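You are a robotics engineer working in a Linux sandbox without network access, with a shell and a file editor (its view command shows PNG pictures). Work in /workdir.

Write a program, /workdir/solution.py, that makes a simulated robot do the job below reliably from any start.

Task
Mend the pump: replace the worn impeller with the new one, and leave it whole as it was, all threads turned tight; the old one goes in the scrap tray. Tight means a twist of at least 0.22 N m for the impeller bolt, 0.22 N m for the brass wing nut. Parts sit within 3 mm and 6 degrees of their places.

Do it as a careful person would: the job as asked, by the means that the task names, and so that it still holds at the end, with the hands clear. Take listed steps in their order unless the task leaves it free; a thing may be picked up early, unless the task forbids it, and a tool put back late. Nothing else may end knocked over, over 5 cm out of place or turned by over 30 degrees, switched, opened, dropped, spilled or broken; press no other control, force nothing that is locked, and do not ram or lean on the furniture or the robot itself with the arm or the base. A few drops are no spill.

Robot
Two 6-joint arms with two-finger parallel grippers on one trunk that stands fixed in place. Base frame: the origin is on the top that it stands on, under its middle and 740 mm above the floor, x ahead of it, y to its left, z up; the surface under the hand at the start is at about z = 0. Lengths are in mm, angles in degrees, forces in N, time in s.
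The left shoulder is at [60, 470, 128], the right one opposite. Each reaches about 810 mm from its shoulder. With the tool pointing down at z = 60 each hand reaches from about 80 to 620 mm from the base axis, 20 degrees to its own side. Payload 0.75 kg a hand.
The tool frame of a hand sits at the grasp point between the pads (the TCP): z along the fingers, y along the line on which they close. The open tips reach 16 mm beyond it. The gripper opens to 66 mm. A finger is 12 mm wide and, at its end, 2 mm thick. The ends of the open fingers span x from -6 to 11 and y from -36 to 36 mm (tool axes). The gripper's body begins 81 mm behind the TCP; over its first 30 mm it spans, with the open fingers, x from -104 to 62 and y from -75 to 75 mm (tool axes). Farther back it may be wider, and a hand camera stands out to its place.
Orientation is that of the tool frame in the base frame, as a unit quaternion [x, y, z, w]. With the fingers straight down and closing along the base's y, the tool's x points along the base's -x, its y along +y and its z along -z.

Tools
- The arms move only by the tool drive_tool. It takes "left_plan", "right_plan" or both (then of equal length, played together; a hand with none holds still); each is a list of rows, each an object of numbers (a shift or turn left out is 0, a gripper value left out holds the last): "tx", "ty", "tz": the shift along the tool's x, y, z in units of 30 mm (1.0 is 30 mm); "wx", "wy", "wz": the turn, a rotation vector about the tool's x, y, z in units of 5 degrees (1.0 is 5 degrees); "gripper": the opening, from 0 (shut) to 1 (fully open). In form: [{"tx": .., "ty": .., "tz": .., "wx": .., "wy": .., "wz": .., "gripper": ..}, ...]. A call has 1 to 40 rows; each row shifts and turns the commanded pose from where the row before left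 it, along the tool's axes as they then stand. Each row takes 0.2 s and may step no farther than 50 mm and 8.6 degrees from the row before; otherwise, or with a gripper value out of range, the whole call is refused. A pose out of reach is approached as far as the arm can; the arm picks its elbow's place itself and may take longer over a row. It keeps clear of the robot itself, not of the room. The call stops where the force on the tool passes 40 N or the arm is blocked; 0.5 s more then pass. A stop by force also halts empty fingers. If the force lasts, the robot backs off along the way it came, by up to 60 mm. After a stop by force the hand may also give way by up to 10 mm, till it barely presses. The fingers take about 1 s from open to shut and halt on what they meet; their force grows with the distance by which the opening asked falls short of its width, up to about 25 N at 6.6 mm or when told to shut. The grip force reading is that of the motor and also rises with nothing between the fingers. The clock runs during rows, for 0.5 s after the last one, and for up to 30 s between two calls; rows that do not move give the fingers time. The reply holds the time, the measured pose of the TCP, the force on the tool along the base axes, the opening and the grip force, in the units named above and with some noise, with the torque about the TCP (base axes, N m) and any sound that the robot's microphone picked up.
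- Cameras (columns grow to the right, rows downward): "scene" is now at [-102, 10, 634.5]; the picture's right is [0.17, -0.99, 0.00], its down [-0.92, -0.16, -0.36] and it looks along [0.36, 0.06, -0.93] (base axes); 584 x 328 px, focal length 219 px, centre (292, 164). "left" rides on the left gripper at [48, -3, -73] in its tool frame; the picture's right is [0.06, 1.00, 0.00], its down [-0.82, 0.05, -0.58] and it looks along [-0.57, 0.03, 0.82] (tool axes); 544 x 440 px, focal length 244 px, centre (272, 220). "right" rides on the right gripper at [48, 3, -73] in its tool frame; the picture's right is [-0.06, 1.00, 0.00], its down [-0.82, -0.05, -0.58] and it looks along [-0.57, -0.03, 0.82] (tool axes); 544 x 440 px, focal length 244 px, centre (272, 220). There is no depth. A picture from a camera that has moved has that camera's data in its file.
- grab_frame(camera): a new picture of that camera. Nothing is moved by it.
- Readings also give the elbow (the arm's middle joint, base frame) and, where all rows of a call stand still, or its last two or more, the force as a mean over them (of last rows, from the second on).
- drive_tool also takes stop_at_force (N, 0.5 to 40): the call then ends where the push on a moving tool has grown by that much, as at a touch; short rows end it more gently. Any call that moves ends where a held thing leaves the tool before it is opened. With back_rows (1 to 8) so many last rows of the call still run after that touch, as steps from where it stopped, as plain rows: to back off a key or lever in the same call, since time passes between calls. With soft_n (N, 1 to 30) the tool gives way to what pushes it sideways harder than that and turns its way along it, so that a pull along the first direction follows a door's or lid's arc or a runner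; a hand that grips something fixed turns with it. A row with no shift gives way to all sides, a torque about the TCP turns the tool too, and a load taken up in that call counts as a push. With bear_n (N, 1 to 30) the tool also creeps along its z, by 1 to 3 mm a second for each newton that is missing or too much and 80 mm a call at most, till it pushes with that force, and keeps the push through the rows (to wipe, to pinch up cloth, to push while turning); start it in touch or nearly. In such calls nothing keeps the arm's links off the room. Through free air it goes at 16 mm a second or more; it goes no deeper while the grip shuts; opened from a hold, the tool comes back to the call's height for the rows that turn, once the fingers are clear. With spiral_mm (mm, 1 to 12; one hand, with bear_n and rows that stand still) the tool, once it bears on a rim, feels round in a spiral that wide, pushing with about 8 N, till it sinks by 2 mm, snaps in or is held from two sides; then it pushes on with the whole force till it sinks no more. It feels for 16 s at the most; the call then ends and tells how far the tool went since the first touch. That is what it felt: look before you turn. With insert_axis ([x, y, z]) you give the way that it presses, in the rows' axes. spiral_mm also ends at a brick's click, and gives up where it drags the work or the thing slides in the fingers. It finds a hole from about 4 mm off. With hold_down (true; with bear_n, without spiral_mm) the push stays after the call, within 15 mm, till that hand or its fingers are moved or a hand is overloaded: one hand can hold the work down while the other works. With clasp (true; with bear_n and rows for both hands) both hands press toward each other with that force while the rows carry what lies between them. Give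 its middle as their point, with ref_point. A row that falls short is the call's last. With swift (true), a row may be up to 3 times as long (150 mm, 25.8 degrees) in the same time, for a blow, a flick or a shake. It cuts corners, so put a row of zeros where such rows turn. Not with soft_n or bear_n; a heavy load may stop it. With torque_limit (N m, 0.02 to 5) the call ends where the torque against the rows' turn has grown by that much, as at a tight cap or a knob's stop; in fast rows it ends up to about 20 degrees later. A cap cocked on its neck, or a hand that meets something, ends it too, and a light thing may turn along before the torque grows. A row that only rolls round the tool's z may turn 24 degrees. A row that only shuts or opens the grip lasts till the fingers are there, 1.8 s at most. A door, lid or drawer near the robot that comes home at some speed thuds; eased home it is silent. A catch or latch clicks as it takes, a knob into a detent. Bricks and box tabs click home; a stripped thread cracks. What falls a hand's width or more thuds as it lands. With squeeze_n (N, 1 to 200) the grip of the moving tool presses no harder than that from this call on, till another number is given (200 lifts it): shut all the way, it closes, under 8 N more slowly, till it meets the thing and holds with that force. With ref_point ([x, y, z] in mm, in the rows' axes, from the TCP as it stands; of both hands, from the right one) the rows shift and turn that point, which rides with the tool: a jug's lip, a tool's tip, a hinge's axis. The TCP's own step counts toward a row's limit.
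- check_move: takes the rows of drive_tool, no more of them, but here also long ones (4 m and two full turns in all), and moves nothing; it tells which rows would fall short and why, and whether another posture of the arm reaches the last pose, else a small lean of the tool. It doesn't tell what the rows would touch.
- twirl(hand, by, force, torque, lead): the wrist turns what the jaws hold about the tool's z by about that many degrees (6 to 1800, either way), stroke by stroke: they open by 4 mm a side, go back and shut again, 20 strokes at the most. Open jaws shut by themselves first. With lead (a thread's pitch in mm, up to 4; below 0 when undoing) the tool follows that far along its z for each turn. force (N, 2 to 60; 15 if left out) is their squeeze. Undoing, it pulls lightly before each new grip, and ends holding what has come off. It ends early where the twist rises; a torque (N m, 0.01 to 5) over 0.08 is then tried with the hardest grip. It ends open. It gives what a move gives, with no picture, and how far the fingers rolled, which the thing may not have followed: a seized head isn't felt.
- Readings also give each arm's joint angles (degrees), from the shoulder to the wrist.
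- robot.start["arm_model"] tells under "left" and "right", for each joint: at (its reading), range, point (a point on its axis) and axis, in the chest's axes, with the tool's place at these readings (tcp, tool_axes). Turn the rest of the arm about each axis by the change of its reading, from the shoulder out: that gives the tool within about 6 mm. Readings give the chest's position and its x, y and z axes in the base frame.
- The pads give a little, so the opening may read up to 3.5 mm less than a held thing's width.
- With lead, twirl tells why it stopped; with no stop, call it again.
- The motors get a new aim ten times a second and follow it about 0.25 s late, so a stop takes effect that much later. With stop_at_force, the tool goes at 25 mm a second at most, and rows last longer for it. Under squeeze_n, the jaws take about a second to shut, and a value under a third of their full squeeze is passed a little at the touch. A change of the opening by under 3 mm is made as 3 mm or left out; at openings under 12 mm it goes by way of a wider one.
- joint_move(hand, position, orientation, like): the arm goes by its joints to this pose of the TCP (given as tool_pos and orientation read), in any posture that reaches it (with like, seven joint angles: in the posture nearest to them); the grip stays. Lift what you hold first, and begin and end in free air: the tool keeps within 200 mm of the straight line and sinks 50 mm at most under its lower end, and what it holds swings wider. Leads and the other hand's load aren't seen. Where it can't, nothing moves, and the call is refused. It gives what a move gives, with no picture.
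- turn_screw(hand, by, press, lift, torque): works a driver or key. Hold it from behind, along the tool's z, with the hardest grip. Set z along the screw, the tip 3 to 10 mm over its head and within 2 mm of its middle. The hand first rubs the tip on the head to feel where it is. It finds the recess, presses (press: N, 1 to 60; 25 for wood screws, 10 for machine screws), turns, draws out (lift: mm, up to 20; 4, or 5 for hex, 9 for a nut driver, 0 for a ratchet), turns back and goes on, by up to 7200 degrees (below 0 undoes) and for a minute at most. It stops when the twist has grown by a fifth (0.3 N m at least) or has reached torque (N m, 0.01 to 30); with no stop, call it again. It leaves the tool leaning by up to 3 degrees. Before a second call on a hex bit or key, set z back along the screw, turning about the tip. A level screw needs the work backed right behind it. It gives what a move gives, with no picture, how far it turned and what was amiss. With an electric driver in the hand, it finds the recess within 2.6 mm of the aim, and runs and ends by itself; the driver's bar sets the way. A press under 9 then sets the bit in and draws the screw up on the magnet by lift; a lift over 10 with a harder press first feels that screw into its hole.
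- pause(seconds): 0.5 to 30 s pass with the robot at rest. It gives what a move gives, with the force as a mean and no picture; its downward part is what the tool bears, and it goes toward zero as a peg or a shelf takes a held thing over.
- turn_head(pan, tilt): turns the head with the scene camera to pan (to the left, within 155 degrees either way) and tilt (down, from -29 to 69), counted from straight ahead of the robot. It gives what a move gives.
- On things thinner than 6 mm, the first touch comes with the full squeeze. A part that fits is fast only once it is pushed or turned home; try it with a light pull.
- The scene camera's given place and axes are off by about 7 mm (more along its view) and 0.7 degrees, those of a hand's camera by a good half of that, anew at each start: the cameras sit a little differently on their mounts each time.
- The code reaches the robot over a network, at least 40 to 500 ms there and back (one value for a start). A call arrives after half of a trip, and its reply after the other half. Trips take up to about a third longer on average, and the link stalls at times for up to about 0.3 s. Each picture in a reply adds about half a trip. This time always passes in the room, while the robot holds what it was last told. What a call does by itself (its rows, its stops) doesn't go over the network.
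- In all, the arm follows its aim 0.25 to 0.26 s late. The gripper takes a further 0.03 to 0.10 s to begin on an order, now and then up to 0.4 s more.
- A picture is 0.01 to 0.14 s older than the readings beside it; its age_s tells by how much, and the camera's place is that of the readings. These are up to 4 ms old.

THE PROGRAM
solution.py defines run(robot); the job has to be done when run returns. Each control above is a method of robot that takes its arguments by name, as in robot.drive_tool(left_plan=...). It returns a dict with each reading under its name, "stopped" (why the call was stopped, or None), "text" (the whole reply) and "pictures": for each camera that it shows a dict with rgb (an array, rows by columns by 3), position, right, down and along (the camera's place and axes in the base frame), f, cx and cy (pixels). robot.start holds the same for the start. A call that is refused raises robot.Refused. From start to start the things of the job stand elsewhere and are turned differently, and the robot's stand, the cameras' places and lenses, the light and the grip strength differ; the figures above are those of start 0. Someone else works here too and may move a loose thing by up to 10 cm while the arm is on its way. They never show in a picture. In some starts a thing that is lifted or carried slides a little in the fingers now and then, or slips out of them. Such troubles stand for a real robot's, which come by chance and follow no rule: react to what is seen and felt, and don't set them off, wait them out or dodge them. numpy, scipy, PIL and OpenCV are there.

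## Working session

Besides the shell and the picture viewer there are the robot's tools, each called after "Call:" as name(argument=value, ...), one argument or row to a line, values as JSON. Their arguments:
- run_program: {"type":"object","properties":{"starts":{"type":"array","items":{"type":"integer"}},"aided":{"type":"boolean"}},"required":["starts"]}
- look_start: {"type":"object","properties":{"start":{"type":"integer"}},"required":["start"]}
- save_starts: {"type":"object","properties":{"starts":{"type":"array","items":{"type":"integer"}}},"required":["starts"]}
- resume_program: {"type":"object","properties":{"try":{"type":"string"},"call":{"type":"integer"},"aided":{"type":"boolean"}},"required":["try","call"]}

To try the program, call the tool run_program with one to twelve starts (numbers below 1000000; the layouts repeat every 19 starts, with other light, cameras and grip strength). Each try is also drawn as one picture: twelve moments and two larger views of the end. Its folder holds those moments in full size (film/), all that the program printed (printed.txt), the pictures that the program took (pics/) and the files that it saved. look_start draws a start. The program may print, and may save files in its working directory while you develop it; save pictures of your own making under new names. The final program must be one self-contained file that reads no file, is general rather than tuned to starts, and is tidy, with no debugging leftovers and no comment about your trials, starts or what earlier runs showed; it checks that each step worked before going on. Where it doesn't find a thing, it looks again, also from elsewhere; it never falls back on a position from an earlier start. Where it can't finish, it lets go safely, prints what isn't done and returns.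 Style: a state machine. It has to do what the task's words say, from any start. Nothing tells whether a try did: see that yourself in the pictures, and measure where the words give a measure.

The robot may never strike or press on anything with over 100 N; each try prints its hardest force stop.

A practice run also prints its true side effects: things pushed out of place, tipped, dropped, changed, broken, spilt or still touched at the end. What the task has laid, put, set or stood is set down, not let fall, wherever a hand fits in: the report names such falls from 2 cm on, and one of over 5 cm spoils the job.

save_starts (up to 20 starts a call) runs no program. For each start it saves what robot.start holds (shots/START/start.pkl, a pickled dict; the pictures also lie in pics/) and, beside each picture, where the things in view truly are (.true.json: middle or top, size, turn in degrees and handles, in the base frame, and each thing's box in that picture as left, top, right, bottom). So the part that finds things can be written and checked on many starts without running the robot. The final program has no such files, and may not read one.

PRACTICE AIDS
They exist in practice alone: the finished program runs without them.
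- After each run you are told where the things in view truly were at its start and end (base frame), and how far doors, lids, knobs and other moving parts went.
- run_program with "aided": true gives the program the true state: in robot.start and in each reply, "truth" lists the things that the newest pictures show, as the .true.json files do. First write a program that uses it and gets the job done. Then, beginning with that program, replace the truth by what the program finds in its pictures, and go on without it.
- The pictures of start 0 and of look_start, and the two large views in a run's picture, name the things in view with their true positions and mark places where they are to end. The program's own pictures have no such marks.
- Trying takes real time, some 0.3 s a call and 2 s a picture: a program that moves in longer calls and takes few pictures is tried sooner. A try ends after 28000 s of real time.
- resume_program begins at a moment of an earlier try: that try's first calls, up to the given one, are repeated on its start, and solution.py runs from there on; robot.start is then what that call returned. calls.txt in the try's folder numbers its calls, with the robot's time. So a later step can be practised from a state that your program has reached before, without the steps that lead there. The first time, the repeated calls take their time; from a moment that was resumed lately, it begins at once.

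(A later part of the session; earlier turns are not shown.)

```bash
cd /workdir && ls && wc -l src/*.py && cat mk.sh && cat src/c_arm.py
```

```text
S_new_10.npy
S_new_11.npy
S_new_12.npy
S_new_9.npy
S_worn_10.npy
S_worn_11.npy
S_worn_12.npy
S_worn_9.npy
__pycache__
core.py
core_old.py
dev.py
e1.py
e2.py
e3.py
e4.py
e5.py
e6.py
ed.py
exp038.py
fin.py
final.py
harness.py
imp.pkl
keyl.pkl
keyv.pkl
lg.sh
lib0.py
log.txt
mk.sh
mont.py
off.py
pics
runs
shots
sl.py
solution.py
src
src_051
src_052
src_054
src_055
start0
sw.py
t1.py
t2.py
t20.py
t21.py
t22.py
t23.py
t24.py
t25.py
t26.py
t27.py
t28.py
t29.py
t3.py
t30.py
t31.py
t32.py
t33.py
t34.py
t4.py
t5.py
t5b.py
t6.py
t60.py
t61.py
t62.py
t63.py
t64.py
t65.py
t66.py
t67.py
t68.py
t69.py
t7.py
t70.py
t71.py
t72.py
t73.py
t74.py
t75.py
t76.py
t77.py
t78.py
t79.py
t8.py
t80.py
t81.py
t82.py
t83.py
t84.py
t85.py
t86.py
t87.py
t9.py
v
vis.py
vis0.py
vw.py
x1.py
x3.py
zoom.py
zz.py
  204 src/a_geometry.py
  196 src/b_view.py
  294 src/c_arm.py
  204 src/d_parts.py
  756 src/e_job.py
 1654 total
#!/bin/bash
# mk.sh [python kwargs for harness.start]
cd /workdir; cat src/[a-e]_*.py > core.py
cat > solution.py <<F
import sys; sys.path.insert(0,'/workdir')
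import harness
def run(robot): harness.start(robot,$1)
F
python3 -c "import core"


# ---------------------------------------------------------------- the robot


class Link:
    """The robot and its latest readings."""

    def __init__(self, robot):
        self.robot = robot
        self.reading = dict(robot.start)

    def call(self, name, **arguments):
        try:
            reply = getattr(self.robot, name)(**arguments)
        except self.robot.Refused as refusal:
            raise Trouble(f"{name} was refused: {refusal}")
        self.reading.update(reply)
        return reply

    def picture(self, camera):
        return self.call("grab_frame", camera=camera)["pictures"][camera]


class Arm:
    """One arm. Its poses are corrected for the joints' zero errors, its moves for their stiction."""

    JOINTS = [0, 1, 3, 4, 5, 6]
    WRIST = 200.0                                               # behind the TCP
    STIFFNESS = np.array([2.5, 2.4, 4.0, 0.7, 1.5, 0.2])        # N m per degree
    PLAY = np.array([0.15, 0.9, 0.4, 0.15, 0.18, 0.25])         # how far a moving joint trails its aim
    TRUST = np.array([0.15, 0.6, 0.3, 0.3, 0.3, 0.2])           # weight of the felt against the reckoned lead
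    FINE = np.array([0.06, 0.08, 0.08, 0.12, 0.12, 0.3])        # the least turn that is worth asking for
    BODY = np.array([(0, y, -96, 26) for y in (-62, -30, 0, 30, 62)]    # the gripper as balls: centre and radius
                    + [(0, s * 42, -52, 20) for s in (1, -1)] + [(3, s * 32, -18, 13) for s in (1, -1)]
                    + [(55, 0, -84, 24), (-78, 0, -135, 32), (0, 0, -150, 45), (0, 0, -200, 50)], float)

    def __init__(self, link, side):
        self.link, self.side = link, side
        self.sign = 1 if side == "left" else -1
        model = link.reading["arm_model"][side]
        chest = pose(link.reading["chest position"], np.array(link.reading["chest axes"]).T)
        axes = np.array(model["axis"])[self.JOINTS] @ chest[:3, :3].T
        self.axes = axes / np.linalg.norm(axes, axis=1, keepdims=True)
        self.points = apply(chest, np.array(model["point"])[self.JOINTS])
        self.limits = np.array(model["range"])[self.JOINTS]
        self.zero = np.array(model["at"])[self.JOINTS]
        self.home = chest @ pose(model["tcp"], Rotation.from_matrix(np.array(model["tool_axes"]).T).as_matrix())
        self.shoulder = self.points[1]
        self.bias = np.zeros(6)
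        self.aim, self.play = None, self.PLAY
        self.mount = inverse(self.reported()) @ camera_pose(link.reading["pictures"][side])
        self.wood = None

    # ---- where it is

    def read(self, name):
        return np.array(self.link.reading[f"{self.side}_{name}"])

    def opening(self):
        return float(self.read("opening"))

    def twist(self):
        """The torque with which the hand turns things anticlockwise, as seen from above."""
        return -float(self.read("ft_torque")[2])

    def reported(self):
        return pose(self.read("tool_pos"), Rotation.from_quat(self.read("orientation")).as_matrix())

    def kinematics(self, q):
        """The tool's pose at joint angles q, and its change per degree of each joint."""
        T, axes, points = np.eye(4), [], []
        for axis, point, turn in zip(self.axes, self.points, rot(self.axes * (q - self.zero)[:, None])):
            axes.append(T[:3, :3] @ axis)
            points.append(apply(T, point))
            T = T @ pose(point - turn @ point, turn)
        T = T @ self.home
        return T, np.hstack([np.radians(np.cross(axes, T[:3, 3] - np.array(points))), axes]).T

    def angles(self):
        """The true joint angles: the rounded readings, refined by the reported pose, plus the zero errors."""
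        q = self.read("joint angles")[self.JOINTS]
        T, J = self.kinematics(q)
        weighted = J.T / np.repeat([0.06, 0.04], 3) ** 2
        return q + np.linalg.solve(weighted @ J + np.eye(6) / 0.04 ** 2, weighted @ gap(T, self.reported())) + self.bias

    def tool(self):
        return self.kinematics(self.angles())[0]

    def azimuth(self, position):
        return bearing(position - self.shoulder)

    def lead(self):
        """How far each joint's aim is ahead of the joint, from the motors' torques and from what was asked."""
        T, J = self.kinematics(self.angles())
        at_wrist = np.degrees(J[:3].T) + np.cross(J[3:].T, -self.WRIST * T[:3, 2])
        torques = np.r_[at_wrist[:3] @ self.read("contact_force") / 1000, J[3:, 3:].T @ self.read("ft_torque")]
        felt = -torques / self.STIFFNESS
        if self.aim is None:
            return felt
        reckoned = self.aim - self.angles()
        return reckoned + self.TRUST * (felt - reckoned)

    # ---- what it sees

    def view(self):
        view = View(self.link.picture(self.side), self.tool() @ self.mount, self.wood)
        view.hide(finger_solid(self.opening()), self.tool())
        return view

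    def find_mount(self):
        """Finds where the hand's camera truly sits, from the open fingers over the bare bench."""
        picture = self.link.picture(self.side)
        wood = View(picture, self.tool() @ self.mount, np.zeros(3))
        between = np.s_[int(wood.centre[1]) - 100:int(wood.centre[1]) + 60, int(wood.centre[0]) - 45:int(wood.centre[0]) + 45]
        self.wood = np.array([np.median(channel[between]) for channel in (wood.light, wood.red, wood.yellow)])
        view, outline = View(picture, self.mount, self.wood), finger_outline(self.opening())
        T = search([view.edge_rating(outline)], [shift(z=z) for z in range(-14, 15, 2)], 12, 0.6)
        T, share = fit([(view, outline)], T, [6, 6, 6, 0.3, 0.3, 0.3])
        note('mount', self.side, gap(np.eye(4), T), share, self.wood)  # DEV
        if share > 0.6:
            self.mount = inverse(T) @ self.mount
        return share > 0.6

    # ---- where it can go

    def solve(self, target, q):
        """The joint angles near q for a pose, or None."""
        for _ in range(30):
            T, J = self.kinematics(q)
            error = gap(T, target)
            if np.abs(error).max() < 0.005:
                return q
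            step = np.linalg.solve(J.T @ J + 1e-4 * np.eye(6), J.T @ error)
            q = q + step * min(1, 20 / np.abs(step).max())
        return None

    def allows(self, q, margin=1.0):
        return np.all((q - self.bias > self.limits[:, 0] + margin) & (q - self.bias < self.limits[:, 1] - margin))

    def posture(self, target):
        """The joint angles for a pose, with the elbow up, or None where the arm cannot take it."""
        azimuth = self.azimuth(target[:3, 3])
        turn = wrap(bearing(-target[:3, 0]) - azimuth)
        q = self.solve(target, np.array([-self.sign * azimuth, 10, 80, 0, 90, self.sign * turn]))
        if q is None:
            return None
        q[5] = wrap(q[5])
        return q if self.allows(q) else None

    def clearance(self, T, obstacles):
        """How far the gripper at T keeps from each upright cylinder (x, y, radius, top), and the forearm from the trunk."""
        balls = np.c_[apply(T, self.BODY[:, :3]), self.BODY[:, 3]][:, None]
        gaps = np.maximum(apart(balls, obstacles) - obstacles[:, 2], balls[..., 2] - obstacles[:, 3]) - balls[..., 3]
        forearm = np.linspace(balls[-1, 0, :3], self.shoulder, 20)
        return np.r_[gaps.min(0), apart(forearm, POLE).min() - POLE[2] - 35]

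    def line(self, q, target, pace):
        """Joint angles along the straight line from q to a pose, a row apart; the wrist rolls within its range."""
        start, end = self.kinematics(q)[0], self.posture(target)
        require(end is not None, f"a place is out of the {self.side} arm's reach")
        lean = np.cross(start[:3, 2], target[:3, 2])
        size = np.linalg.norm(lean)
        lean *= np.degrees(np.arctan2(size, start[:3, 2] @ target[:3, 2])) / (size + 1e-12)
        way = np.r_[target[:3, 3] - start[:3, 3], lean]
        swing = np.linalg.norm(lean) + abs(end[5] - q[5] - end[0] + q[0])
        count = int(np.ceil(max(np.linalg.norm(way[:3]) / pace, swing / 6.0, 1)))
        path, first = [], q
        for k in range(1, count + 1):
            q = self.solve(nudge(start, way * k / count), q)
            require(q is not None and self.allows(np.r_[q[:5], 0], -2), f"a way leads out of the {self.side} arm's reach")
            path.append(np.r_[q[:5], first[5] + (end[5] - first[5]) * k / count])
        return path

    # ---- how it moves

    def drive(self, rows, **options):
        """Plays rows. Gives whether a torque limit ended them; any other stop is a trouble."""
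        stopped = self.link.call("drive_tool", **{f"{self.side}_plan": rows}, **options)["stopped"]
        if stopped:
            note('   STOP', stopped)  # DEV
            self.aim = None
            require("torque_limit" in options and "torque" in stopped, stopped)
        return bool(stopped)

    def move(self, *targets, pace=35.0, rest=0, pressing=False):
        """Goes through poses on straight lines, leading each joint by its stiction in the way that it is to turn.

        A greater lead that a joint has is kept, unless it comes from pressing on something."""
        path = [self.angles()]
        for target in targets:
            path += self.line(path[-1], target, pace)
        anchor, turned, lead, way = path[0].copy(), path[0].copy(), self.lead(), np.zeros(6)
        before, rows = self.kinematics(anchor + lead - self.bias)[0], []
        for q in path[1:]:
            moving = np.abs(q - anchor) > self.FINE
            turning = moving & (np.sign(q - anchor) != way)
            way[moving], turned[turning], anchor[moving] = np.sign(q - anchor)[moving], anchor[turning], q[moving]
            lead = way * (self.play if pressing else np.maximum(self.play, way * lead))
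            after = self.kinematics(q + lead - self.bias)[0]
            rows += as_rows(inverse(before) @ after)
            before = after
        rows += [{}] * rest
        self.aim = None
        for k in range(0, len(rows), 40):
            self.drive(rows[k:k + 40])
        dragged = (way * (self.angles() - turned) > 0.6) & (not pressing)
        self.aim = self.angles() + way * self.play
        self.play = np.where(dragged, np.clip(way * self.lead(), 0.6 * self.PLAY, 1.7 * self.PLAY), self.play)
        self.aim = np.where(dragged, self.angles() + way * self.play, path[-1] + lead)

    def travel(self, target, height):
        """Rises to a height, crosses round the trunk and comes down to a pose."""
        here = self.tool()
        way = [at_height(T, max(T[2, 3], height)) for T in (here, target)]
        line = np.linspace(way[0][:3, 3], way[1][:3, 3], 21)
        nearest = np.argmin(apart(line, POLE))
        if 0 < nearest < 20 and apart(line[nearest], POLE) < 175:
            corner = np.r_[185 * heading(bearing(line[nearest] + [20, 0, 0]))[:2], line[nearest, 2]]
            way.insert(1, pose(corner, way[int(nearest > 10)][:3, :3]))
        self.move(*way[int(here[2, 3] >= height):], target, rest=2)

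    def push(self, way):
        """Shifts the aim along the base's axes without turning it."""
        if self.aim is not None:
            self.aim = self.solve(pose(way) @ self.kinematics(self.aim)[0], self.aim)
        self.drive(as_rows(pose(self.tool()[:3, :3].T @ way)))

    def glide(self, point, goal, beyond=0.0, force=4.0, near=6.0):
        """Steers a point of the hand up or down the plumb line through goal, in steps that are shortest when near.

        Goes on straight down past goal by `beyond`, or ends where the hand bears with `force`. Gives how far short it is."""
        frame = rot(UP * self.azimuth(goal))
        errors, free = [(apply(self.tool(), point) - goal) @ frame], []
        way = -1 if beyond > 1 else -np.sign(errors[0][2])
        load = 0  # DEV
        while way * errors[-1][2] < beyond - 0.7 and len(errors) < 90:
            size = np.clip((-way * errors[-1][2] - near) / 3, 1, 3)
            limit = size * np.array([0.5, 1]) * (way * errors[-1][2] < 1)
            self.push(frame @ np.r_[np.clip(-0.6 * errors[-1][:2], -limit, limit), way * size])
            errors.append((apply(self.tool(), point) - goal) @ frame)
            load = -way * self.read("contact_force")[2]
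            gained = [way * (errors[-1][2] - before[2]) for before in errors[::-1]]
            if gained[1] > 0.5:
                free.append(load)
            stalled = len(gained) > 2 and gained[2] < 0.5 * size
            bearing_with = load - (max(np.median(free), 4) if free else 12)
            if bearing_with > (force if stalled else force + 8) or len(gained) > 12 and gained[12] < 1:
                break
        note('    glide', len(errors), np.median(free) if free else None, float(load), np.round(np.array(errors[-5:]).T, 1).tolist())  # DEV
        return -way * errors[-1][2]

    def relax(self):
        """Takes the strain out of the joints, so that the hand stays put when it lets go."""
        self.move(self.tool())

    def grip(self, opening):
        self.drive([{"gripper": opening / 66}, {}])
        return self.opening()

    def roll(self, angle, pace=20.0, **options):
        """Rolls the hand about its own axis, anticlockwise as seen from above. Gives whether a torque limit ended it."""
        count = int(np.ceil(abs(angle) / pace))
        stopped = self.drive([{"wz": -angle / count / 5}] * count, **options)
        if self.aim is not None:
            self.aim[5] = self.angles()[5] + np.sign(angle) * self.sign * self.play[5]
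        return stopped


class Survey:
    """Works out the pump's place and the joints' zero errors from the hands' sightings of the pump."""

    def __init__(self, arms):
        self.arms, self.sightings = arms, []

    def add(self, arm, seen):
        """Takes in a sighting, corrects the arms and gives the pump's pose."""
        self.sightings.append((self.arms.index(arm), arm.angles() - arm.bias, inverse(arm.tool()) @ seen))
        spread = np.r_[np.tile([0.7, 0.7, 0.7, 2.5, 2.5, 2.5], 2), 50, 50, 0.7, 20]
        guess = at_height(levelled(seen), STRAINER_TOP)

        def pump_at(x):
            return nudge(guess, np.r_[x[12:15], 0, 0, x[15]])

        def misfit(x):
            errors = [gap(self.arms[k].kinematics(q + x[6 * k:6 * k + 6])[0] @ relative, pump_at(x))
                      for k, q, relative in self.sightings]
            return np.r_[(np.array(errors) / np.repeat([0.7, 0.25], 3)).ravel(), x / spread]

        x = least_squares(misfit, np.zeros(16), method="lm").x
        for k, each in enumerate(self.arms):
            each.bias, each.aim = x[6 * k:6 * k + 6], None
        note('survey', x[:12], pump_at(x)[:3, 3], 'res', np.abs(misfit(x)[:-16]).max())  # DEV
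        return pump_at(x)
```

```bash
cd /workdir && cat src/e_job.py
```

```text
# ---------------------------------------------------------------- the job


class Job:
    """The state machine. Each state is a method that gives the next state, or raises Trouble and is tried again."""

    KEY_TWIST = 0.55    # the reading, with the wrist's friction in it, at which the bolt is surely tight
    VISITS = 7          # to one state, at the most

    def __init__(self, robot):
        self.link = Link(robot)
        self.left, self.right = self.arms = [Arm(self.link, side) for side in ("left", "right")]
        self.strainer = Strainer("strainer", self.left, shift(150, 0, STRAINER_TOP))
        self.key = Key("hex key", self.right, shift(150, 0, KEY_TIP))
        self.new = Impeller("new impeller", self.right, shift(150, 0, 0))
        self.tray = Tray("scrap tray", self.right, shift(150, 0, TRAY_FLOOR))
        self.worn = WornImpeller("worn impeller", self.right, None)
        self.bolt = Bolt("impeller bolt", self.left, None)
        self.nuts = [Nut(f"{arm.side} wing nut", arm, None) for arm in self.arms]
        self.parts = [self.strainer, self.key, self.new, self.tray, self.worn, self.bolt, *self.nuts]
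        self.nut = self.nuts[0]
        self.pump = self.key_home = self.hand_at_shaft = self.wood = self.leaflet = None
        self.scene_error = np.zeros(3)
        self.parking, self.seats = {}, {}
        self.closing = False
        self.todo = ["open the pump", "scrap the worn impeller", "seat the new impeller", "tighten the impeller bolt",
                     "seat the strainer", *(f"tighten the {nut.name}" for nut in self.nuts)]

    def done(self, step):
        self.todo = [other for other in self.todo if other != step]

    # ---- looking

    def scene(self):
        picture = self.link.picture("scene")
        view = View(picture, pose(-self.scene_error) @ camera_pose(picture), self.wood)
        self.wood = view.wood
        return view

    def spot_from_above(self, *parts):
        """Finds parts anywhere on the bench with the head's camera, turning the head if need be."""
        for pan in (0, -25, 25):
            if abs(self.link.reading["head pan, tilt"][0] - pan) > 1:
                self.link.call("turn_head", pan=pan, tilt=66)
            view = self.scene()
            try:
                for part in parts:
                    part.spot(view, 360, [150, 0])
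                return view
            except Trouble as trouble:
                complaint = trouble
        raise complaint

    def find(self, part, span=12, view=None):
        """Finds a part with a hand's camera, near its last place or else farther off."""
        view, last = view or part.arm.view(), part.pose
        for reach in (span, 130):
            try:
                return part.see(view, reach)
            except Trouble:
                part.pose = last
        part.lost = True
        raise Trouble(f"the {part.name} is not where it was expected")

    def overviews(self, part):
        """Views from above of where a part was last: the head's, and those of a hand's camera from several sides."""
        for pan in (0, 30 * part.arm.sign):
            self.link.call("turn_head", pan=pan, tilt=66)
            yield self.scene()
        arm, place = part.arm, part.pose[:3, 3]
        for turn in (0, 90, -90, 170):
            yaw = arm.azimuth(place) + turn
            look = at_height(hand(place - 40 * heading(yaw), yaw), 260)
            if arm.posture(look) is not None and arm.clearance(look, self.obstacles()).min() > 10:
                self.travel(arm, look)
                yield arm.view()

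    def hunt(self, part):
        """Looks for a part that has been moved or has fallen."""
        last = part.pose
        for view in self.overviews(part):
            for other in self.parts:
                if other is not part and other.pose is not None and other.COLOUR in (part.COLOUR, "yellow"):
                    view.hide([cylinder(other.RADIUS + 12, other.MIDDLE - 14, other.MIDDLE + 14)], other.pose)
            try:
                part.pose = last if last[2, 3] < part.STAND + 15 else at_height(last, part.STAND)
                part.spot(view, 220, last[:3, 3])
                part.lost = False
                return
            except Trouble:
                part.pose = last
        raise Trouble(f"the {part.name} is nowhere to be seen")

    def on_pump(self, x, z):
        return at_height(self.pump @ shift(x), z)

    def obstacles(self):
        """What stands on the bench, as upright cylinders (x, y, radius, top)."""
        things = [POLE, (*self.pump[:2, 3], 86, HOUSING_TOP), (*apply(self.pump, [-30, -100, 0])[:2], 22, 125),
                  (*self.tray.pose[:2, 3], 80, 30), *self.leaflet]
        things += [(*self.on_pump(x, 0)[:2, 3], 5, STUD_TOP) for x in (-STUD, STUD)]
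        things += [(*arm.shoulder[:2], *size) for arm in self.arms for size in ((110, 20), (80, 180))]
        things += [(*apply(self.key_home, [x, 0, 0])[:2], 14, 122) for x in (-26, 0, 26)]
        if self.strainer.held is None:
            things += [(*self.strainer.pose[:2, 3], 82, self.strainer.pose[2, 3])]
        return np.array(things, float)

    def choose_parking(self, view, *parts):
        """Chooses free places on the bench, near the pump, for parts."""
        grid = level_grid((-100, 520), (-560, 560), 0, 4)
        paper = cv2.blur(view.chart("paper", grid), (5, 5)) > 0.6
        self.leaflet = [(x, y, 10, 265) for x, y, _ in grid[::5, ::5][paper[::5, ::5]] if x > 0]
        taken = cv2.medianBlur((view.chart("wood", grid) < 0.5).astype(np.uint8), 3)
        taken |= apart(grid, self.pump[:3, 3]) < 115
        room = 4 * cv2.distanceTransform(np.pad(1 - taken, 1), cv2.DIST_L2, 5)[1:-1, 1:-1]
        for part in parts:
            reach = apart(grid, part.arm.shoulder)
            usable = (room > part.ROOM) & (reach > 190) & (reach < 470) & (grid[..., 0] > 15)
            require(usable.any(), f"there is no room for the {part.name}")
            score = np.minimum(room, 110) - 0.1 * apart(grid, self.pump[:3, 3])
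            self.parking[part] = grid[usable][np.argmax(score[usable])]
            distance = apart(grid, self.parking[part])
            room = np.minimum(room, distance - 45) * (distance > 135)
        note('parking', *self.parking.values())  # DEV

    # ---- handling

    def load(self, arm):
        """The part that an arm holds, or None."""
        return next((part for part in self.parts if part.arm is arm and part.held is not None), None)

    def travel(self, arm, target):
        """Goes to a pose over everything on the bench, or straight there if it is just above or below."""
        nearby = apart(arm.tool()[:3, 3], target[:3, 3]) < 25 and np.linalg.norm(gap(arm.tool(), target)[3:]) < 25
        arm.travel(target, 0 if nearby else (self.load(arm) or Part).CRUISE)

    def rest(self, arm):
        lean = (self.load(arm) or Part).LEAN
        self.travel(arm, hand([230 + 3 * lean, arm.sign * 450, 320], 0, lean))

    def best_pose(self, part, candidates):
        """Of hand poses that would all do for a part, the one in reach that is clearest of things and easiest."""
        arm, obstacles, rated = part.arm, self.obstacles(), []
        obstacles = obstacles[apart(obstacles, candidates[0][:3, 3]) > 40]
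        for T in candidates:
            postures = [arm.posture(each) for each in (T, at_height(T, part.CRUISE))]
            if all(q is not None for q in postures):
                crowding = np.sum(np.minimum(arm.clearance(T, obstacles) - 25, 0) ** 2) / 25
                rated.append((-crowding - 0.05 * abs(postures[0][5]), len(rated), T))
        require(rated, f"the {arm.side} arm has no reach for the {part.name}")
        note('  best', float(max(rated)[0]), round(bearing(-max(rated)[2][:3, 0])))  # DEV
        return max(rated)[2]

    def reach_for(self, part, yaws=None):
        """Brings the open hand round a part, following it if it has been moved. Yaws are those allowed to the hand."""
        arm = part.arm
        arm.grip(part.OPENING)
        for _ in range(4):
            before = levelled(part.pose)
            turns = part.YAWS if yaws is None else np.array(yaws) - bearing(before[:3, 0])
            grasp = self.best_pose(part, [before @ part.grasp(turn) for turn in turns])
            self.travel(arm, shift(z=50) @ grasp)
            change = gap(before, levelled(self.find(part)))
            turn = change[5] if yaws is None else 0
            if np.linalg.norm(change[:2]) < 10 and abs(turn) < 10:
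                break
        turned = rot(UP * turn) @ grasp[:3, :3]
        arm.move(pose(part.grip_point() + UP * 22 - turned @ part.PAD, turned))
        part.see(arm.view())
        short = arm.glide(part.PAD, part.grip_point(), near=3)
        require(short < 5.5, f"the hand does not get down to the {part.name}")
        if short > 1:
            arm.relax()

    def close_on(self, part):
        """Shuts the fingers on a part. On the bolt they may have met the hub below its collar, or the cap above."""
        for _ in range(4 if part is self.bolt else 1):
            excess = part.arm.grip(0) - part.WIDTH
            if part.is_gripped():
                return
            note('  missed', part.arm.opening())  # DEV
            if part is self.bolt:
                part.arm.grip(part.OPENING)
                part.pose = shift(z=1.6 if excess > 0 else -2.5) @ part.pose
                part.arm.glide(part.PAD, part.grip_point(), beyond=0.4)
        raise Trouble(f"the fingers have missed the {part.name}")

    def take_hold(self, part):
        """Grips the part that the hand is round, and notes how it sits in the fingers."""
        self.close_on(part)
        if part is not self.key:
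            with suppress(Trouble):
                part.see(part.arm.view(), 3)
        part.held = inverse(part.arm.tool()) @ levelled(part.pose)

    def lift(self, part, by, force=10.0):
        """Draws the held part straight up, with no more than a force. Gives whether it came."""
        arm = part.arm
        short = arm.glide(part.held[:3, 3], apply(arm.tool(), part.held[:3, 3]) + UP * by, force=force, near=-9)
        require(part.is_gripped(), f"the {part.name} has slipped out of the fingers")
        return short < 3

    def pick(self, part, lift, yaws=None):
        if part.held is None:
            self.reach_for(part, yaws)
            self.take_hold(part)
            self.seats.setdefault(part, levelled(part.pose))
            require(self.lift(part, lift), f"the {part.name} does not come up")

    def carry(self, part, goals, hover):
        """Carries the held part over the handiest of the goals, and looks how it sits in the hand by then."""
        arm = part.arm
        self.travel(arm, shift(z=hover) @ self.best_pose(part, [goal @ inverse(part.held) for goal in goals]))
        require(part.is_gripped(), f"the {part.name} has slipped out of the fingers")
        part.see(arm.view())

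    def lower(self, part, place, near=6.0, force=3.0, within=4.0):
        """Lowers the held part until it rests, which has to be within so much of the place's height."""
        short = part.arm.glide(part.held[:3, 3], place, beyond=9, force=force, near=near)
        require(part.is_gripped(), f"the {part.name} has slipped out of the fingers")
        require(short < within, f"the {part.name} stops {short:.0f} mm above its place")

    def let_go(self, part):
        arm = part.arm
        if part.held is not None:
            part.pose, part.held = levelled(arm.tool() @ part.held), None
        arm.relax()
        arm.grip(part.OPENING)
        arm.move(shift(z=45) @ arm.tool(), pace=15)

    def park(self, part, goals):
        """Sets a part down on the bench, and looks how it stands."""
        self.pick(part, 16)
        self.carry(part, goals, 28)
        self.lower(part, goals[0][:3, 3], near=9, within=10)
        self.let_go(part)
        self.find(part)
        self.rest(part.arm)

    @staticmethod
    def any_way_round(place):
        return [upright(place, yaw) for yaw in range(0, 360, 15)]

    # ---- turning threads by hand

    def thread(self, part):
        """Where the bolt or a nut sits when it is screwed home."""
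        return self.on_pump(0, BOLT_TOP) if part is self.bolt else self.on_pump(part.arm.sign * STUD, STRAINER_TOP)

    def first_yaw(self, part):
        """The hand's yaw at the clockwise end of its strokes, which keep its overhang away from the trunk."""
        return part.arm.azimuth(self.thread(part)[:3, 3]) - 90 + 30 * part.arm.sign

    def stroke_left(self, part):
        """How far the hand has yet to roll to the clockwise end of its stroke."""
        return wrap(bearing(-part.arm.tool()[:3, 0]) - self.first_yaw(part) - 90) + 90

    def is_on_thread(self, part):
        return part.pose is None or part.held is None and apart(part.pose[:3, 3], self.thread(part)[:3, 3]) < 9

    def sight_thread(self, part, yaw, ahead=0.0):
        """Hovers over a thread. Gives the view, and from the part beneath where the bolt or nut sits when it is home."""
        arm, home = part.arm, self.thread(part)
        self.travel(arm, hand(home[:3, 3] + UP * (part.GRIP_HEIGHT + 44) + ahead * heading(yaw), yaw))
        view = arm.view()
        if part is self.bolt:
            beneath = self.new if self.closing else self.worn
            beneath.pose = self.on_pump(0, IMPELLER_SEAT)
            return view, beneath.see(view, 8)[:3, 3] + UP * (BOLT_TOP - IMPELLER_SEAT)
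        self.strainer.pose = self.pump
        return view, apply(self.strainer.see(view, 8), [arm.sign * STUD, 0, 0])

    def grip_on_thread(self, part):
        """Grips the bolt or a nut that is on its thread, somewhere within the hand's stroke."""
        part.arm.grip(part.OPENING)
        yaw = self.first_yaw(part)
        view, home = self.sight_thread(part, yaw + 90 * (part is not self.bolt))
        part.pose = pose(home + UP * part.rise())
        if part is not self.bolt:
            yaw += (bearing(self.find(part)[:3, 0]) + 20 - yaw) % 180 - 20
        self.reach_for(part, [yaw])
        self.close_on(part)

    def regrip(self, part, way):
        """After half a turn, anticlockwise if way is 1: opens the fingers, rolls back and follows the thread."""
        arm = part.arm
        arm.grip(part.OPENING)
        arm.roll(-180 * way)
        part.count_half_turn(way)
        for _ in range(2):
            if not -1.8 < arm.tool()[2, 3] - part.grip_point()[2] < 1.0:
                arm.glide(part.PAD, part.grip_point())
        self.close_on(part)

    def unscrew(self, part):
        """Spins a gripped part off its thread by half turns, and draws it off once it is free."""
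        arm = part.arm
        arm.roll(180 - self.stroke_left(part))
        while part.undone < part.HALF_TURNS + 8:
            self.regrip(part, 1)
            arm.roll(180)
            note('  undo', part.undone, arm.twist(), arm.opening(), arm.tool()[:3, 3] - part.pose[:3, 3])  # DEV
            if part.undone >= part.HALF_TURNS and (part.undone - part.HALF_TURNS) % 2 == 0:
< truncated lines 306-413 >
...s top as the right arm has it."""
        arm, key, top = self.right, self.key, self.thread(self.bolt)[:3, 3]
        self.carry(key, [at_height(self.key_home, BLOCK_TOP)], 60)
        self.travel(arm, self.key_at(top + UP * 44, arm.azimuth(top)))
        arm.move(self.key_at(top + UP * 35, yaw))
        for height in (27, 14):
            arm.glide(key.held[:3, 3], top + UP * height, near=0)
            top = self.sight_key()
            if apart(self.key_tip(), top) > 4 or self.key_tip()[2] < top[2] + height - 8:
                arm.move(self.key_at(top + UP * 27, yaw))
        for attempt in range(4):
            arm.glide(key.held[:3, 3], top + UP * 2.5, near=12)
            if apart(self.key_tip(), top) < 0.7 + 0.15 * attempt:
                break
            arm.glide(key.held[:3, 3], top + UP * 15, near=-9)
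        short = arm.glide(key.held[:3, 3], top, beyond=7, near=9)
        self.rest(self.left)
        require(-5 < short < 1.5, "the key has missed the socket")
        return top

    def swing_key(self, way, wanted):
        """Sets the key on the bolt and swings it, anticlockwise if way is 1, under a light push: it drops in where it fits.

        Ends early at the wanted twist. Gives how far the key turned in the socket, and the most twist."""
        arm, key = self.right, self.key
        yaws = self.key_yaws()[::way]
        top = self.set_key(yaws[0])
        depths, twists, turned = [top[2] - self.key_tip()[2]], [0.0], 0.0
        for yaw in yaws[1:]:
            arm.move(self.key_at(top - UP * 7.5, yaw), rest=2, pressing=True)
            depths.append(top[2] - self.key_tip()[2])
            twists.append(way * arm.twist())
            note('  swing', round(yaw), self.key_tip() - top, twists[-1], arm.read('contact_force'), self.truth(self.bolt))  # DEV
            require(key.is_gripped() and depths[-1] < 7, "the key has slipped")
            turned += 4 * (turned > 0 or depths[-1] > min(depths[0] + 1.5, 2.3))
            if min(twists[-2:]) > wanted or way > 0 and turned > 45:
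                break
        self.draw_key(top - UP * depths[-1], yaw, way)
        arm.move(self.key_at(top + UP * 30, arm.azimuth(top)))
        return turned, min(twists[-2:])

    def draw_key(self, tip, yaw, way):
        """Eases the key back from the end of its swing until it comes out of the socket."""
        for back in (5, 8, 2, 6):
            self.right.move(self.key_at(tip, yaw - back * way), pressing=True)
            if self.lift(self.key, 20):
                return
            tip = self.key_tip()
        raise Trouble("the key sticks in the socket")

    def sight_hole(self):
        """Carries the key to its block and looks past its tip. Gives the mouth of its hole."""
        arm, key, mouth = self.right, self.key, self.key_home @ shift(z=BLOCK_TOP - KEY_TIP)
        self.carry(key, [mouth], 60)
        arm.move(mouth @ shift(-14, 37, 32) @ inverse(key.held), rest=2)
        view = arm.view()
        mouth = search([view.edge_rating(KEY_HOLE)], [mouth], 12, 0.5)
        mouth, share = fit([(view, KEY_HOLE)], mouth, [5, 5, 0.1, 0.1, 0.1, 0.1], bloom=1)
        note('  hole', gap(self.key_home, mouth), float(share))  # DEV
        require(share > 0.6, "the key's hole is not to be seen")
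        return mouth

    # ---- states

    def look_over_bench(self):
        for arm in self.arms:
            arm.grip(66)
            self.rest(arm)
        view = self.spot_from_above(self.strainer, self.key, self.new, self.tray)
        studs = view.locate("brass", self.strainer.pose[:3, 3] + UP * 14, 2, 72)[0]
        self.pump, self.key_home = upright(self.strainer.pose[:3, 3], bearing(studs[:3, 0]) % 180), self.key.pose
        note('pump yaw', bearing(self.pump[:3, 0]))  # DEV
        self.choose_parking(view, self.strainer, *self.nuts)
        return self.calibrate_cameras

    def calibrate_cameras(self):
        for arm, place in ((self.left, self.parking[self.strainer]), (self.right, self.parking[self.nuts[1]])):
            for yaw in arm.azimuth(place) + np.array([0, -30, 30, -60]):
                self.travel(arm, hand(place + UP * 150 - 40 * heading(yaw), yaw))
                if arm.find_mount():
                    break
            else:
                raise Trouble(f"the {arm.side} camera does not show its fingers")
            self.rest(arm)
        return self.survey_pump

    def survey_pump(self):
        survey = Survey(self.arms)
        for arm in self.arms[::-1]:
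            for back, rise, yaw, lean in ((90, 90, 90, 15), (50, 60, 30, 10)):
                self.travel(arm, hand(self.pump[:3, 3] + [0, arm.sign * back, rise], -arm.sign * yaw, lean))
                self.strainer.pose = self.pump
                seen = self.find(self.strainer, 30 if back > 50 else 10, arm.view())
                self.pump = survey.add(arm, seen @ spin(180 * (seen[1, 0] < 0)))
            self.rest(arm)
        self.strainer.pose = self.pump
        self.spot_from_above(self.strainer)
        self.scene_error = self.scene_error + self.strainer.pose[:3, 3] - self.pump[:3, 3]
        view = self.spot_from_above(self.key, self.new, self.tray)
        self.key.pose = self.key_home = upright(self.key.pose[:3, 3], wrap(bearing(self.key.pose[:3, 0]), 180))
        self.choose_parking(view, self.strainer, *self.nuts)
        return self.undo_nut

    def undo_nut(self):
        if self.is_on_thread(self.nut):
            self.grip_on_thread(self.nut)
            self.unscrew(self.nut)
        return self.park_nut

    def park_nut(self):
        self.park(self.nut, self.any_way_round(self.parking[self.nut]))
        if self.nut is self.nuts[0]:
            self.nut = self.nuts[1]
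            return self.undo_nut
        self.strainer.pose = self.pump
        return self.lift_strainer

    def lift_strainer(self):
        self.pick(self.strainer, 25, [-90])
        return self.park_strainer

    def park_strainer(self):
        strainer = self.strainer
        self.park(strainer, [upright(self.parking[strainer] + UP * strainer.STAND, bearing(self.pump[:3, 0]))])
        self.done("open the pump")
        return self.take_key

    def take_key(self):
        key, arm = self.key, self.right
        if key.held is None:
            self.reach_for(key)
            self.key_home = key.pose = key.pose @ spin(180 * (key.pose[:3, 0] @ arm.tool()[:3, 0] > 0))
            self.take_hold(key)
            require(self.lift(key, 45), "the key sticks in its block")
        return self.tighten_bolt if self.closing else self.loosen_bolt

    def loosen_bolt(self):
        if self.key.held is None:
            return self.take_key
        return self.return_key if self.swing_key(1, 0.9)[0] > 35 else self.loosen_bolt

    def tighten_bolt(self):
        if self.key.held is None:
            return self.take_key
        if self.swing_key(-1, self.KEY_TWIST)[1] <= self.KEY_TWIST:
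            return self.tighten_bolt
        self.done("tighten the impeller bolt")
        return self.return_key

    def return_key(self):
        key, arm = self.key, self.right
        if key.held is not None:
            mouth = self.sight_hole() @ shift((0, 0, 2.5, -2.5)[key.misses % 4])
            arm.move(mouth @ shift(z=26) @ inverse(key.held))
            short = arm.glide(key.held[:3, 3], mouth[:3, 3], beyond=14, force=5)
            if short > -11:
                key.held, key.misses = key.held @ shift(z=-short), key.misses + 1
                raise Trouble("the key has come down beside its hole")
            self.lower(key, np.r_[self.key_tip()[:2], self.key_home[2, 3]], near=3, force=4, within=14)
            self.let_go(key)
        key.pose = self.key_home
        self.find(key)
        self.rest(arm)
        return self.seat_strainer if self.closing else self.undo_bolt

    def undo_bolt(self):
        bolt, arm = self.bolt, self.left
        if self.is_on_thread(bolt):
            self.grip_on_thread(bolt)
            twists = []
            for _ in range(4):
                arm.roll(12)
                twists.append(arm.twist())
            note('  try', np.array(twists))  # DEV
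            if np.mean(twists[1:]) > 0.145:
                self.let_go(bolt)
                self.rest(arm)
                return self.take_key
            self.unscrew(bolt)
        self.rest(arm)
        self.worn.pose = self.on_pump(0, IMPELLER_SEAT)
        return self.lift_worn_impeller

    def lift_worn_impeller(self):
        self.pick(self.worn, 30)
        self.hand_at_shaft = self.right.tool() if self.hand_at_shaft is None else self.hand_at_shaft
        return self.scrap_worn_impeller

    def scrap_worn_impeller(self):
        worn, tray, arm = self.worn, self.tray, self.right
        self.pick(worn, 30)
        looks = [hand(tray.pose[:3, 3] + UP * 215 - 67 * heading(yaw), yaw, worn.LEAN) for yaw in range(0, 360, 15)]
        self.travel(arm, self.best_pose(tray, looks))
        view = arm.view()
        view.hide(IMPELLER_BULK, worn.see(view))
        self.find(tray, 20, view)
        self.carry(worn, self.any_way_round(tray.pose[:3, 3]), 50)
        self.lower(worn, tray.pose[:3, 3], near=4, within=10)
        self.let_go(worn)
        view = arm.view()
        view.hide(IMPELLER_BULK, worn.see(view, 12))
        offset = inverse(tray.see(view, 6)) @ worn.pose
        require(np.abs(offset[:2, 3]).max() < 28 and offset[2, 3] < 10, "the worn impeller is not in the tray")
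        self.rest(arm)
        self.done("scrap the worn impeller")
        return self.seat_new_impeller

    def seat_new_impeller(self):
        new, arm, seat = self.new, self.right, self.seats[self.worn][:3, 3]
        if new.held is None:
            self.spot_from_above(new)
            self.pick(new, 15)
        yaw = bearing(self.hand_at_shaft[:3, 0]) - bearing(arm.tool()[:3, 0]) + bearing((arm.tool() @ new.held)[:3, 0])
        self.carry(new, [upright(seat, yaw)], 45)
        self.lower(new, seat, near=22, force=5)
        self.let_go(new)
        return self.check_new_impeller

    def check_new_impeller(self):
        seat = self.seats[self.worn]
        self.travel(self.right, pose(seat[:3, 3] + UP * 72, self.hand_at_shaft[:3, :3]))
        seated = np.linalg.norm(gap(seat, self.find(self.new))[:3]) < 4
        self.rest(self.right)
        if not seated:
            return self.seat_new_impeller
        self.done("seat the new impeller")
        self.closing = True
        return self.start_bolt

    def start_bolt(self):
        self.set_on_thread(self.bolt)
        self.bolt.held = None
        return self.screw_bolt

    def screw_bolt(self):
        if not self.is_on_thread(self.bolt):
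            return self.start_bolt
        self.screw_down(self.bolt)
        self.rest(self.left)
        return self.take_key

    def seat_strainer(self):
        strainer, seat = self.strainer, self.seats[self.strainer]
        self.pick(strainer, 10)
        self.carry(strainer, [seat], 35)
        self.lower(strainer, seat[:3, 3], near=18, force=5)
        self.let_go(strainer)
        require(np.linalg.norm(gap(seat, self.find(strainer))[:3]) < 4, "the strainer does not sit")
        self.done("seat the strainer")
        self.nut = self.nuts[0]
        return self.start_nut

    def start_nut(self):
        """Sets a nut on its stud, gives it half a turn and pulls lightly: the thread has to hold it."""
        nut, arm = self.nut, self.nut.arm
        self.set_on_thread(nut)
        self.stroke(nut)
        nut.pose = upright(nut.pose[:3, 3], bearing(-arm.tool()[:3, 0]) + nut.LAG)
        nut.held = pose(nut.held[:3, 3], (inverse(arm.tool()) @ nut.pose)[:3, :3])
        if self.lift(nut, 12, force=4):
            nut.misses += 1
            raise Trouble(f"the {nut.name} has missed its thread")
        nut.held = None
        return self.tighten_nut

    def tighten_nut(self):
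        if not self.is_on_thread(self.nut):
            return self.start_nut
        require(self.screw_down(self.nut), f"the {self.nut.name} does not get tight")
        require(self.nut.undone < 5, f"the {self.nut.name} binds before it is home")
        self.rest(self.nut.arm)
        self.done(f"tighten the {self.nut.name}")
        if self.nut is self.nuts[0]:
            self.nut = self.nuts[1]
            return self.start_nut
        return None

    # ---- running

    def back_off(self):
        """After a trouble: brings the hands clear, with what they still hold."""
        for arm in self.arms:
            part, low = self.load(arm), arm.tool()[2, 3] < 290
            if part is not None and not part.is_gripped():
                part.pose, part.held, part.lost = levelled(arm.tool() @ part.held), None, True
                with suppress(Trouble):
                    arm.grip(20)
            elif part is not None and low and not self.lift(part, 30, force=6):
                part.pose, part.held = levelled(arm.tool() @ part.held), None
            if self.load(arm) is None and low:
                arm.relax()
                arm.grip(min(arm.opening() + 18, 66))
                arm.move(shift(z=40) @ arm.tool(), pace=15)
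            self.rest(arm)

    def find_lost_parts(self):
        for part in self.parts:
            if part.lost:
                self.hunt(part)

    def put_down(self, part):
        """Gets a held part out of the hand: the key into its block, anything else onto a free place of the bench."""
        if part is self.key:
            self.return_key()
        else:
            self.choose_parking(self.scene(), part)
            self.park(part, self.any_way_round(self.parking[part] + UP * part.STAND))

    def give_up(self):
        for _ in range(3):
            for arm in self.arms:
                with suppress(*FAILURES):
                    self.back_off()
                if self.load(arm) is not None:
                    with suppress(*FAILURES):
                        self.put_down(self.load(arm))
        print("Not done:", ", ".join(self.todo))

    def run(self, state=None):  # DEV
    #F def run(self):
        state, visits, troubled = state or self.look_over_bench, Counter(), False  # DEV
        #F state, visits, troubled = self.look_over_bench, Counter(), False
        while state is not None:
            self.checkpoint(state)  # DEV
            visits[state, self.nut, self.closing] += 1
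            if visits[state, self.nut, self.closing] > self.VISITS:
                self.give_up()
                return
            try:
                if troubled:
                    self.back_off()
                    self.find_lost_parts()
                state, troubled = state(), False
            except FAILURES as trouble:
                print(f"{state.__name__}: {trouble}")
                note('TROUBLE', repr(trouble))  # DEV
                troubled = True
        print("The pump is mended.")

    def checkpoint(self, state): pass  # DEV


def run(robot):
    Job(robot).run()
```

```bash
cd /workdir && sed -n 300,420p src/e_job.py
```

```text
        arm.roll(180 - self.stroke_left(part))
        while part.undone < part.HALF_TURNS + 8:
            self.regrip(part, 1)
            arm.roll(180)
            note('  undo', part.undone, arm.twist(), arm.opening(), arm.tool()[:3, 3] - part.pose[:3, 3])  # DEV
            if part.undone >= part.HALF_TURNS and (part.undone - part.HALF_TURNS) % 2 == 0:
                part.pose = upright(part.pose[:3, 3], bearing(-arm.tool()[:3, 0]) - part.LAG)
                self.take_hold(part)
                if self.lift(part, 16, force=4):
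                    return
                part.held = None
                arm.relax()
        raise Trouble(f"the {part.name} does not come off")

    def set_on_thread(self, part):
        """Stands the bolt or a nut on its thread, and leaves the fingers pressing it down lightly."""
        arm, yaw = part.arm, self.first_yaw(part) + 180
        self.pick(part, 16)
        view, home = self.sight_thread(part, yaw, 0 if part is self.bolt else 14)
        require(part.is_gripped(), f"the {part.name} has slipped out of the fingers")
        part.see(view)
        if part is not self.bolt:
            view.hide(NUT, part.pose)
            outline = view.facing(STUD_END, pose(home))
            stud = search([view.edge_rating(outline)], [pose(home)], 4, 0.25)
            stud, share = fit([(view, outline)], stud, [3, 3, 0.05, 0.1, 0.1, 0.1], bloom=1)
            note('  stud', stud[:3, 3] - home, float(share), float(fit.bloom))  # DEV
            require(share > 0.5, "the stud is not to be seen")
            home = stud[:3, 3] + heading(yaw) * (0, 1.5, -1.5)[part.misses % 3]
        start = home + UP * part.PITCH / 2 * part.HALF_TURNS
        arm.move(pose(start + UP * 26 - part.pose[:3, 3]) @ arm.tool())
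        self.lower(part, start, near=9)
        part.pose, part.undone = pose(start), part.HALF_TURNS

    def stroke(self, part):
        """Half a turn clockwise, in small steps wherever the twist rises. Gives whether the part got tight."""
        arm, wary, twists = part.arm, 0, [0.0]
        for _ in range(70):
            left = self.stroke_left(part)
            if left < 4:
                break
            if wary > 0 or twists[-1] > 0.13:
                arm.roll(-3)
                wary -= 1
                note('  tight', arm.twist(), arm.opening(), left, self.truth(part))  # DEV
            else:
                wary = 5 * arm.roll(-left, 20 if part.undone > 3 else 8, torque_limit=0.12)
            twists.append(-arm.twist())
            if min(twists[-2:]) > part.TWIST:
                return True
        return False

    def screw_down(self, part):
        """Spins a part that is on its thread down until it is tight, and lets go. Gives whether it got tight."""
        if not part.is_gripped():
            self.grip_on_thread(part)
        tight = self.stroke(part)
        if not tight:
            part.arm.relax()
        while not tight and part.undone > -5:
            self.regrip(part, -1)
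            tight = self.stroke(part)
            note('  screw', part.undone, part.arm.twist(), part.arm.opening(), part.arm.tool()[:3, 3] - part.pose[:3, 3], self.truth(part))  # DEV
        self.let_go(part)
        return tight

    def truth(self, part): return ''  # DEV

    # ---- the key

    def key_at(self, tip, yaw):
        return upright(tip, yaw) @ inverse(self.key.held)

    def key_tip(self):
        return apply(self.right.tool(), self.key.held[:3, 3])

    def key_yaws(self):
        """The yaws through which the right hand can swing the key over the bolt."""
        arm, top, yaws = self.right, self.thread(self.bolt)[:3, 3], []
        for yaw in arm.azimuth(top) + np.arange(-44, 53, 4):
            T = self.key_at(top + UP * 20, yaw)
            q = arm.posture(T)
            if q is not None and q[2] > 29 and arm.clearance(T, POLE[None]).min() > 5:
                yaws.append(yaw)
        require(len(yaws) > 10, "the key cannot be swung far enough")
        return yaws[-19:]

    def sight_key(self):
        """Looks at the bolt and the key's tip from three sides. Gives the bolt's top as the right arm has it.

        A small mismatch is put down to the arms, the rest to the key having slid in the fingers."""
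        left, right, key, top, views = self.left, self.right, self.key, self.thread(self.bolt)[:3, 3], []
        looks = [hand(top - 80 * heading(yaw) + UP * 78, yaw, 45) for yaw in left.azimuth(top) + np.arange(-35, 36, 5)]
        looks = [T for T in looks if left.posture(T) is not None and left.clearance(T, self.obstacles()).min() > 5]
        require(len(looks) > 5, "there is no room to look at the key")
        left.grip(66)
        for look in (looks[0], looks[len(looks) // 2], looks[-1]):
            left.travel(look, Part.CRUISE * (apart(left.tool()[:3, 3], top) > 90))
            view, self.bolt.pose = left.view(), pose(top)
            view.hide(BOLT, self.bolt.see(view, 6))
            view.camera = inverse(right.tool()) @ pose(top - self.bolt.pose[:3, 3]) @ view.camera
            view.matched = (BOLT, pose(top))  # DEV
            views.append(view)
        for view in views:
            view.camera = right.tool() @ view.camera
        felt, seen = right.tool() @ key.held, key.align_from_aside(views)
        note('  sight', seen[:3, 3] - top, 'd', gap(felt, seen))  # DEV
        mismatch = felt[:3, 3] - seen[:3, 3]
        mismatch /= max(np.linalg.norm(mismatch) / 3, 1)
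        key.held = inverse(right.tool()) @ pose(mismatch) @ seen
        return top + mismatch

    def set_key(self, yaw):
        """Stands the key's tip in the mouth of the bolt's socket. Gives the bolt's top as the right arm has it."""
        arm, key, top = self.right, self.key, self.thread(self.bolt)[:3, 3]
        self.carry(key, [at_height(self.key_home, BLOCK_TOP)], 60)
        self.travel(arm, self.key_at(top + UP * 44, arm.azimuth(top)))
        arm.move(self.key_at(top + UP * 35, yaw))
        for height in (27, 14):
            arm.glide(key.held[:3, 3], top + UP * height, near=0)
            top = self.sight_key()
```

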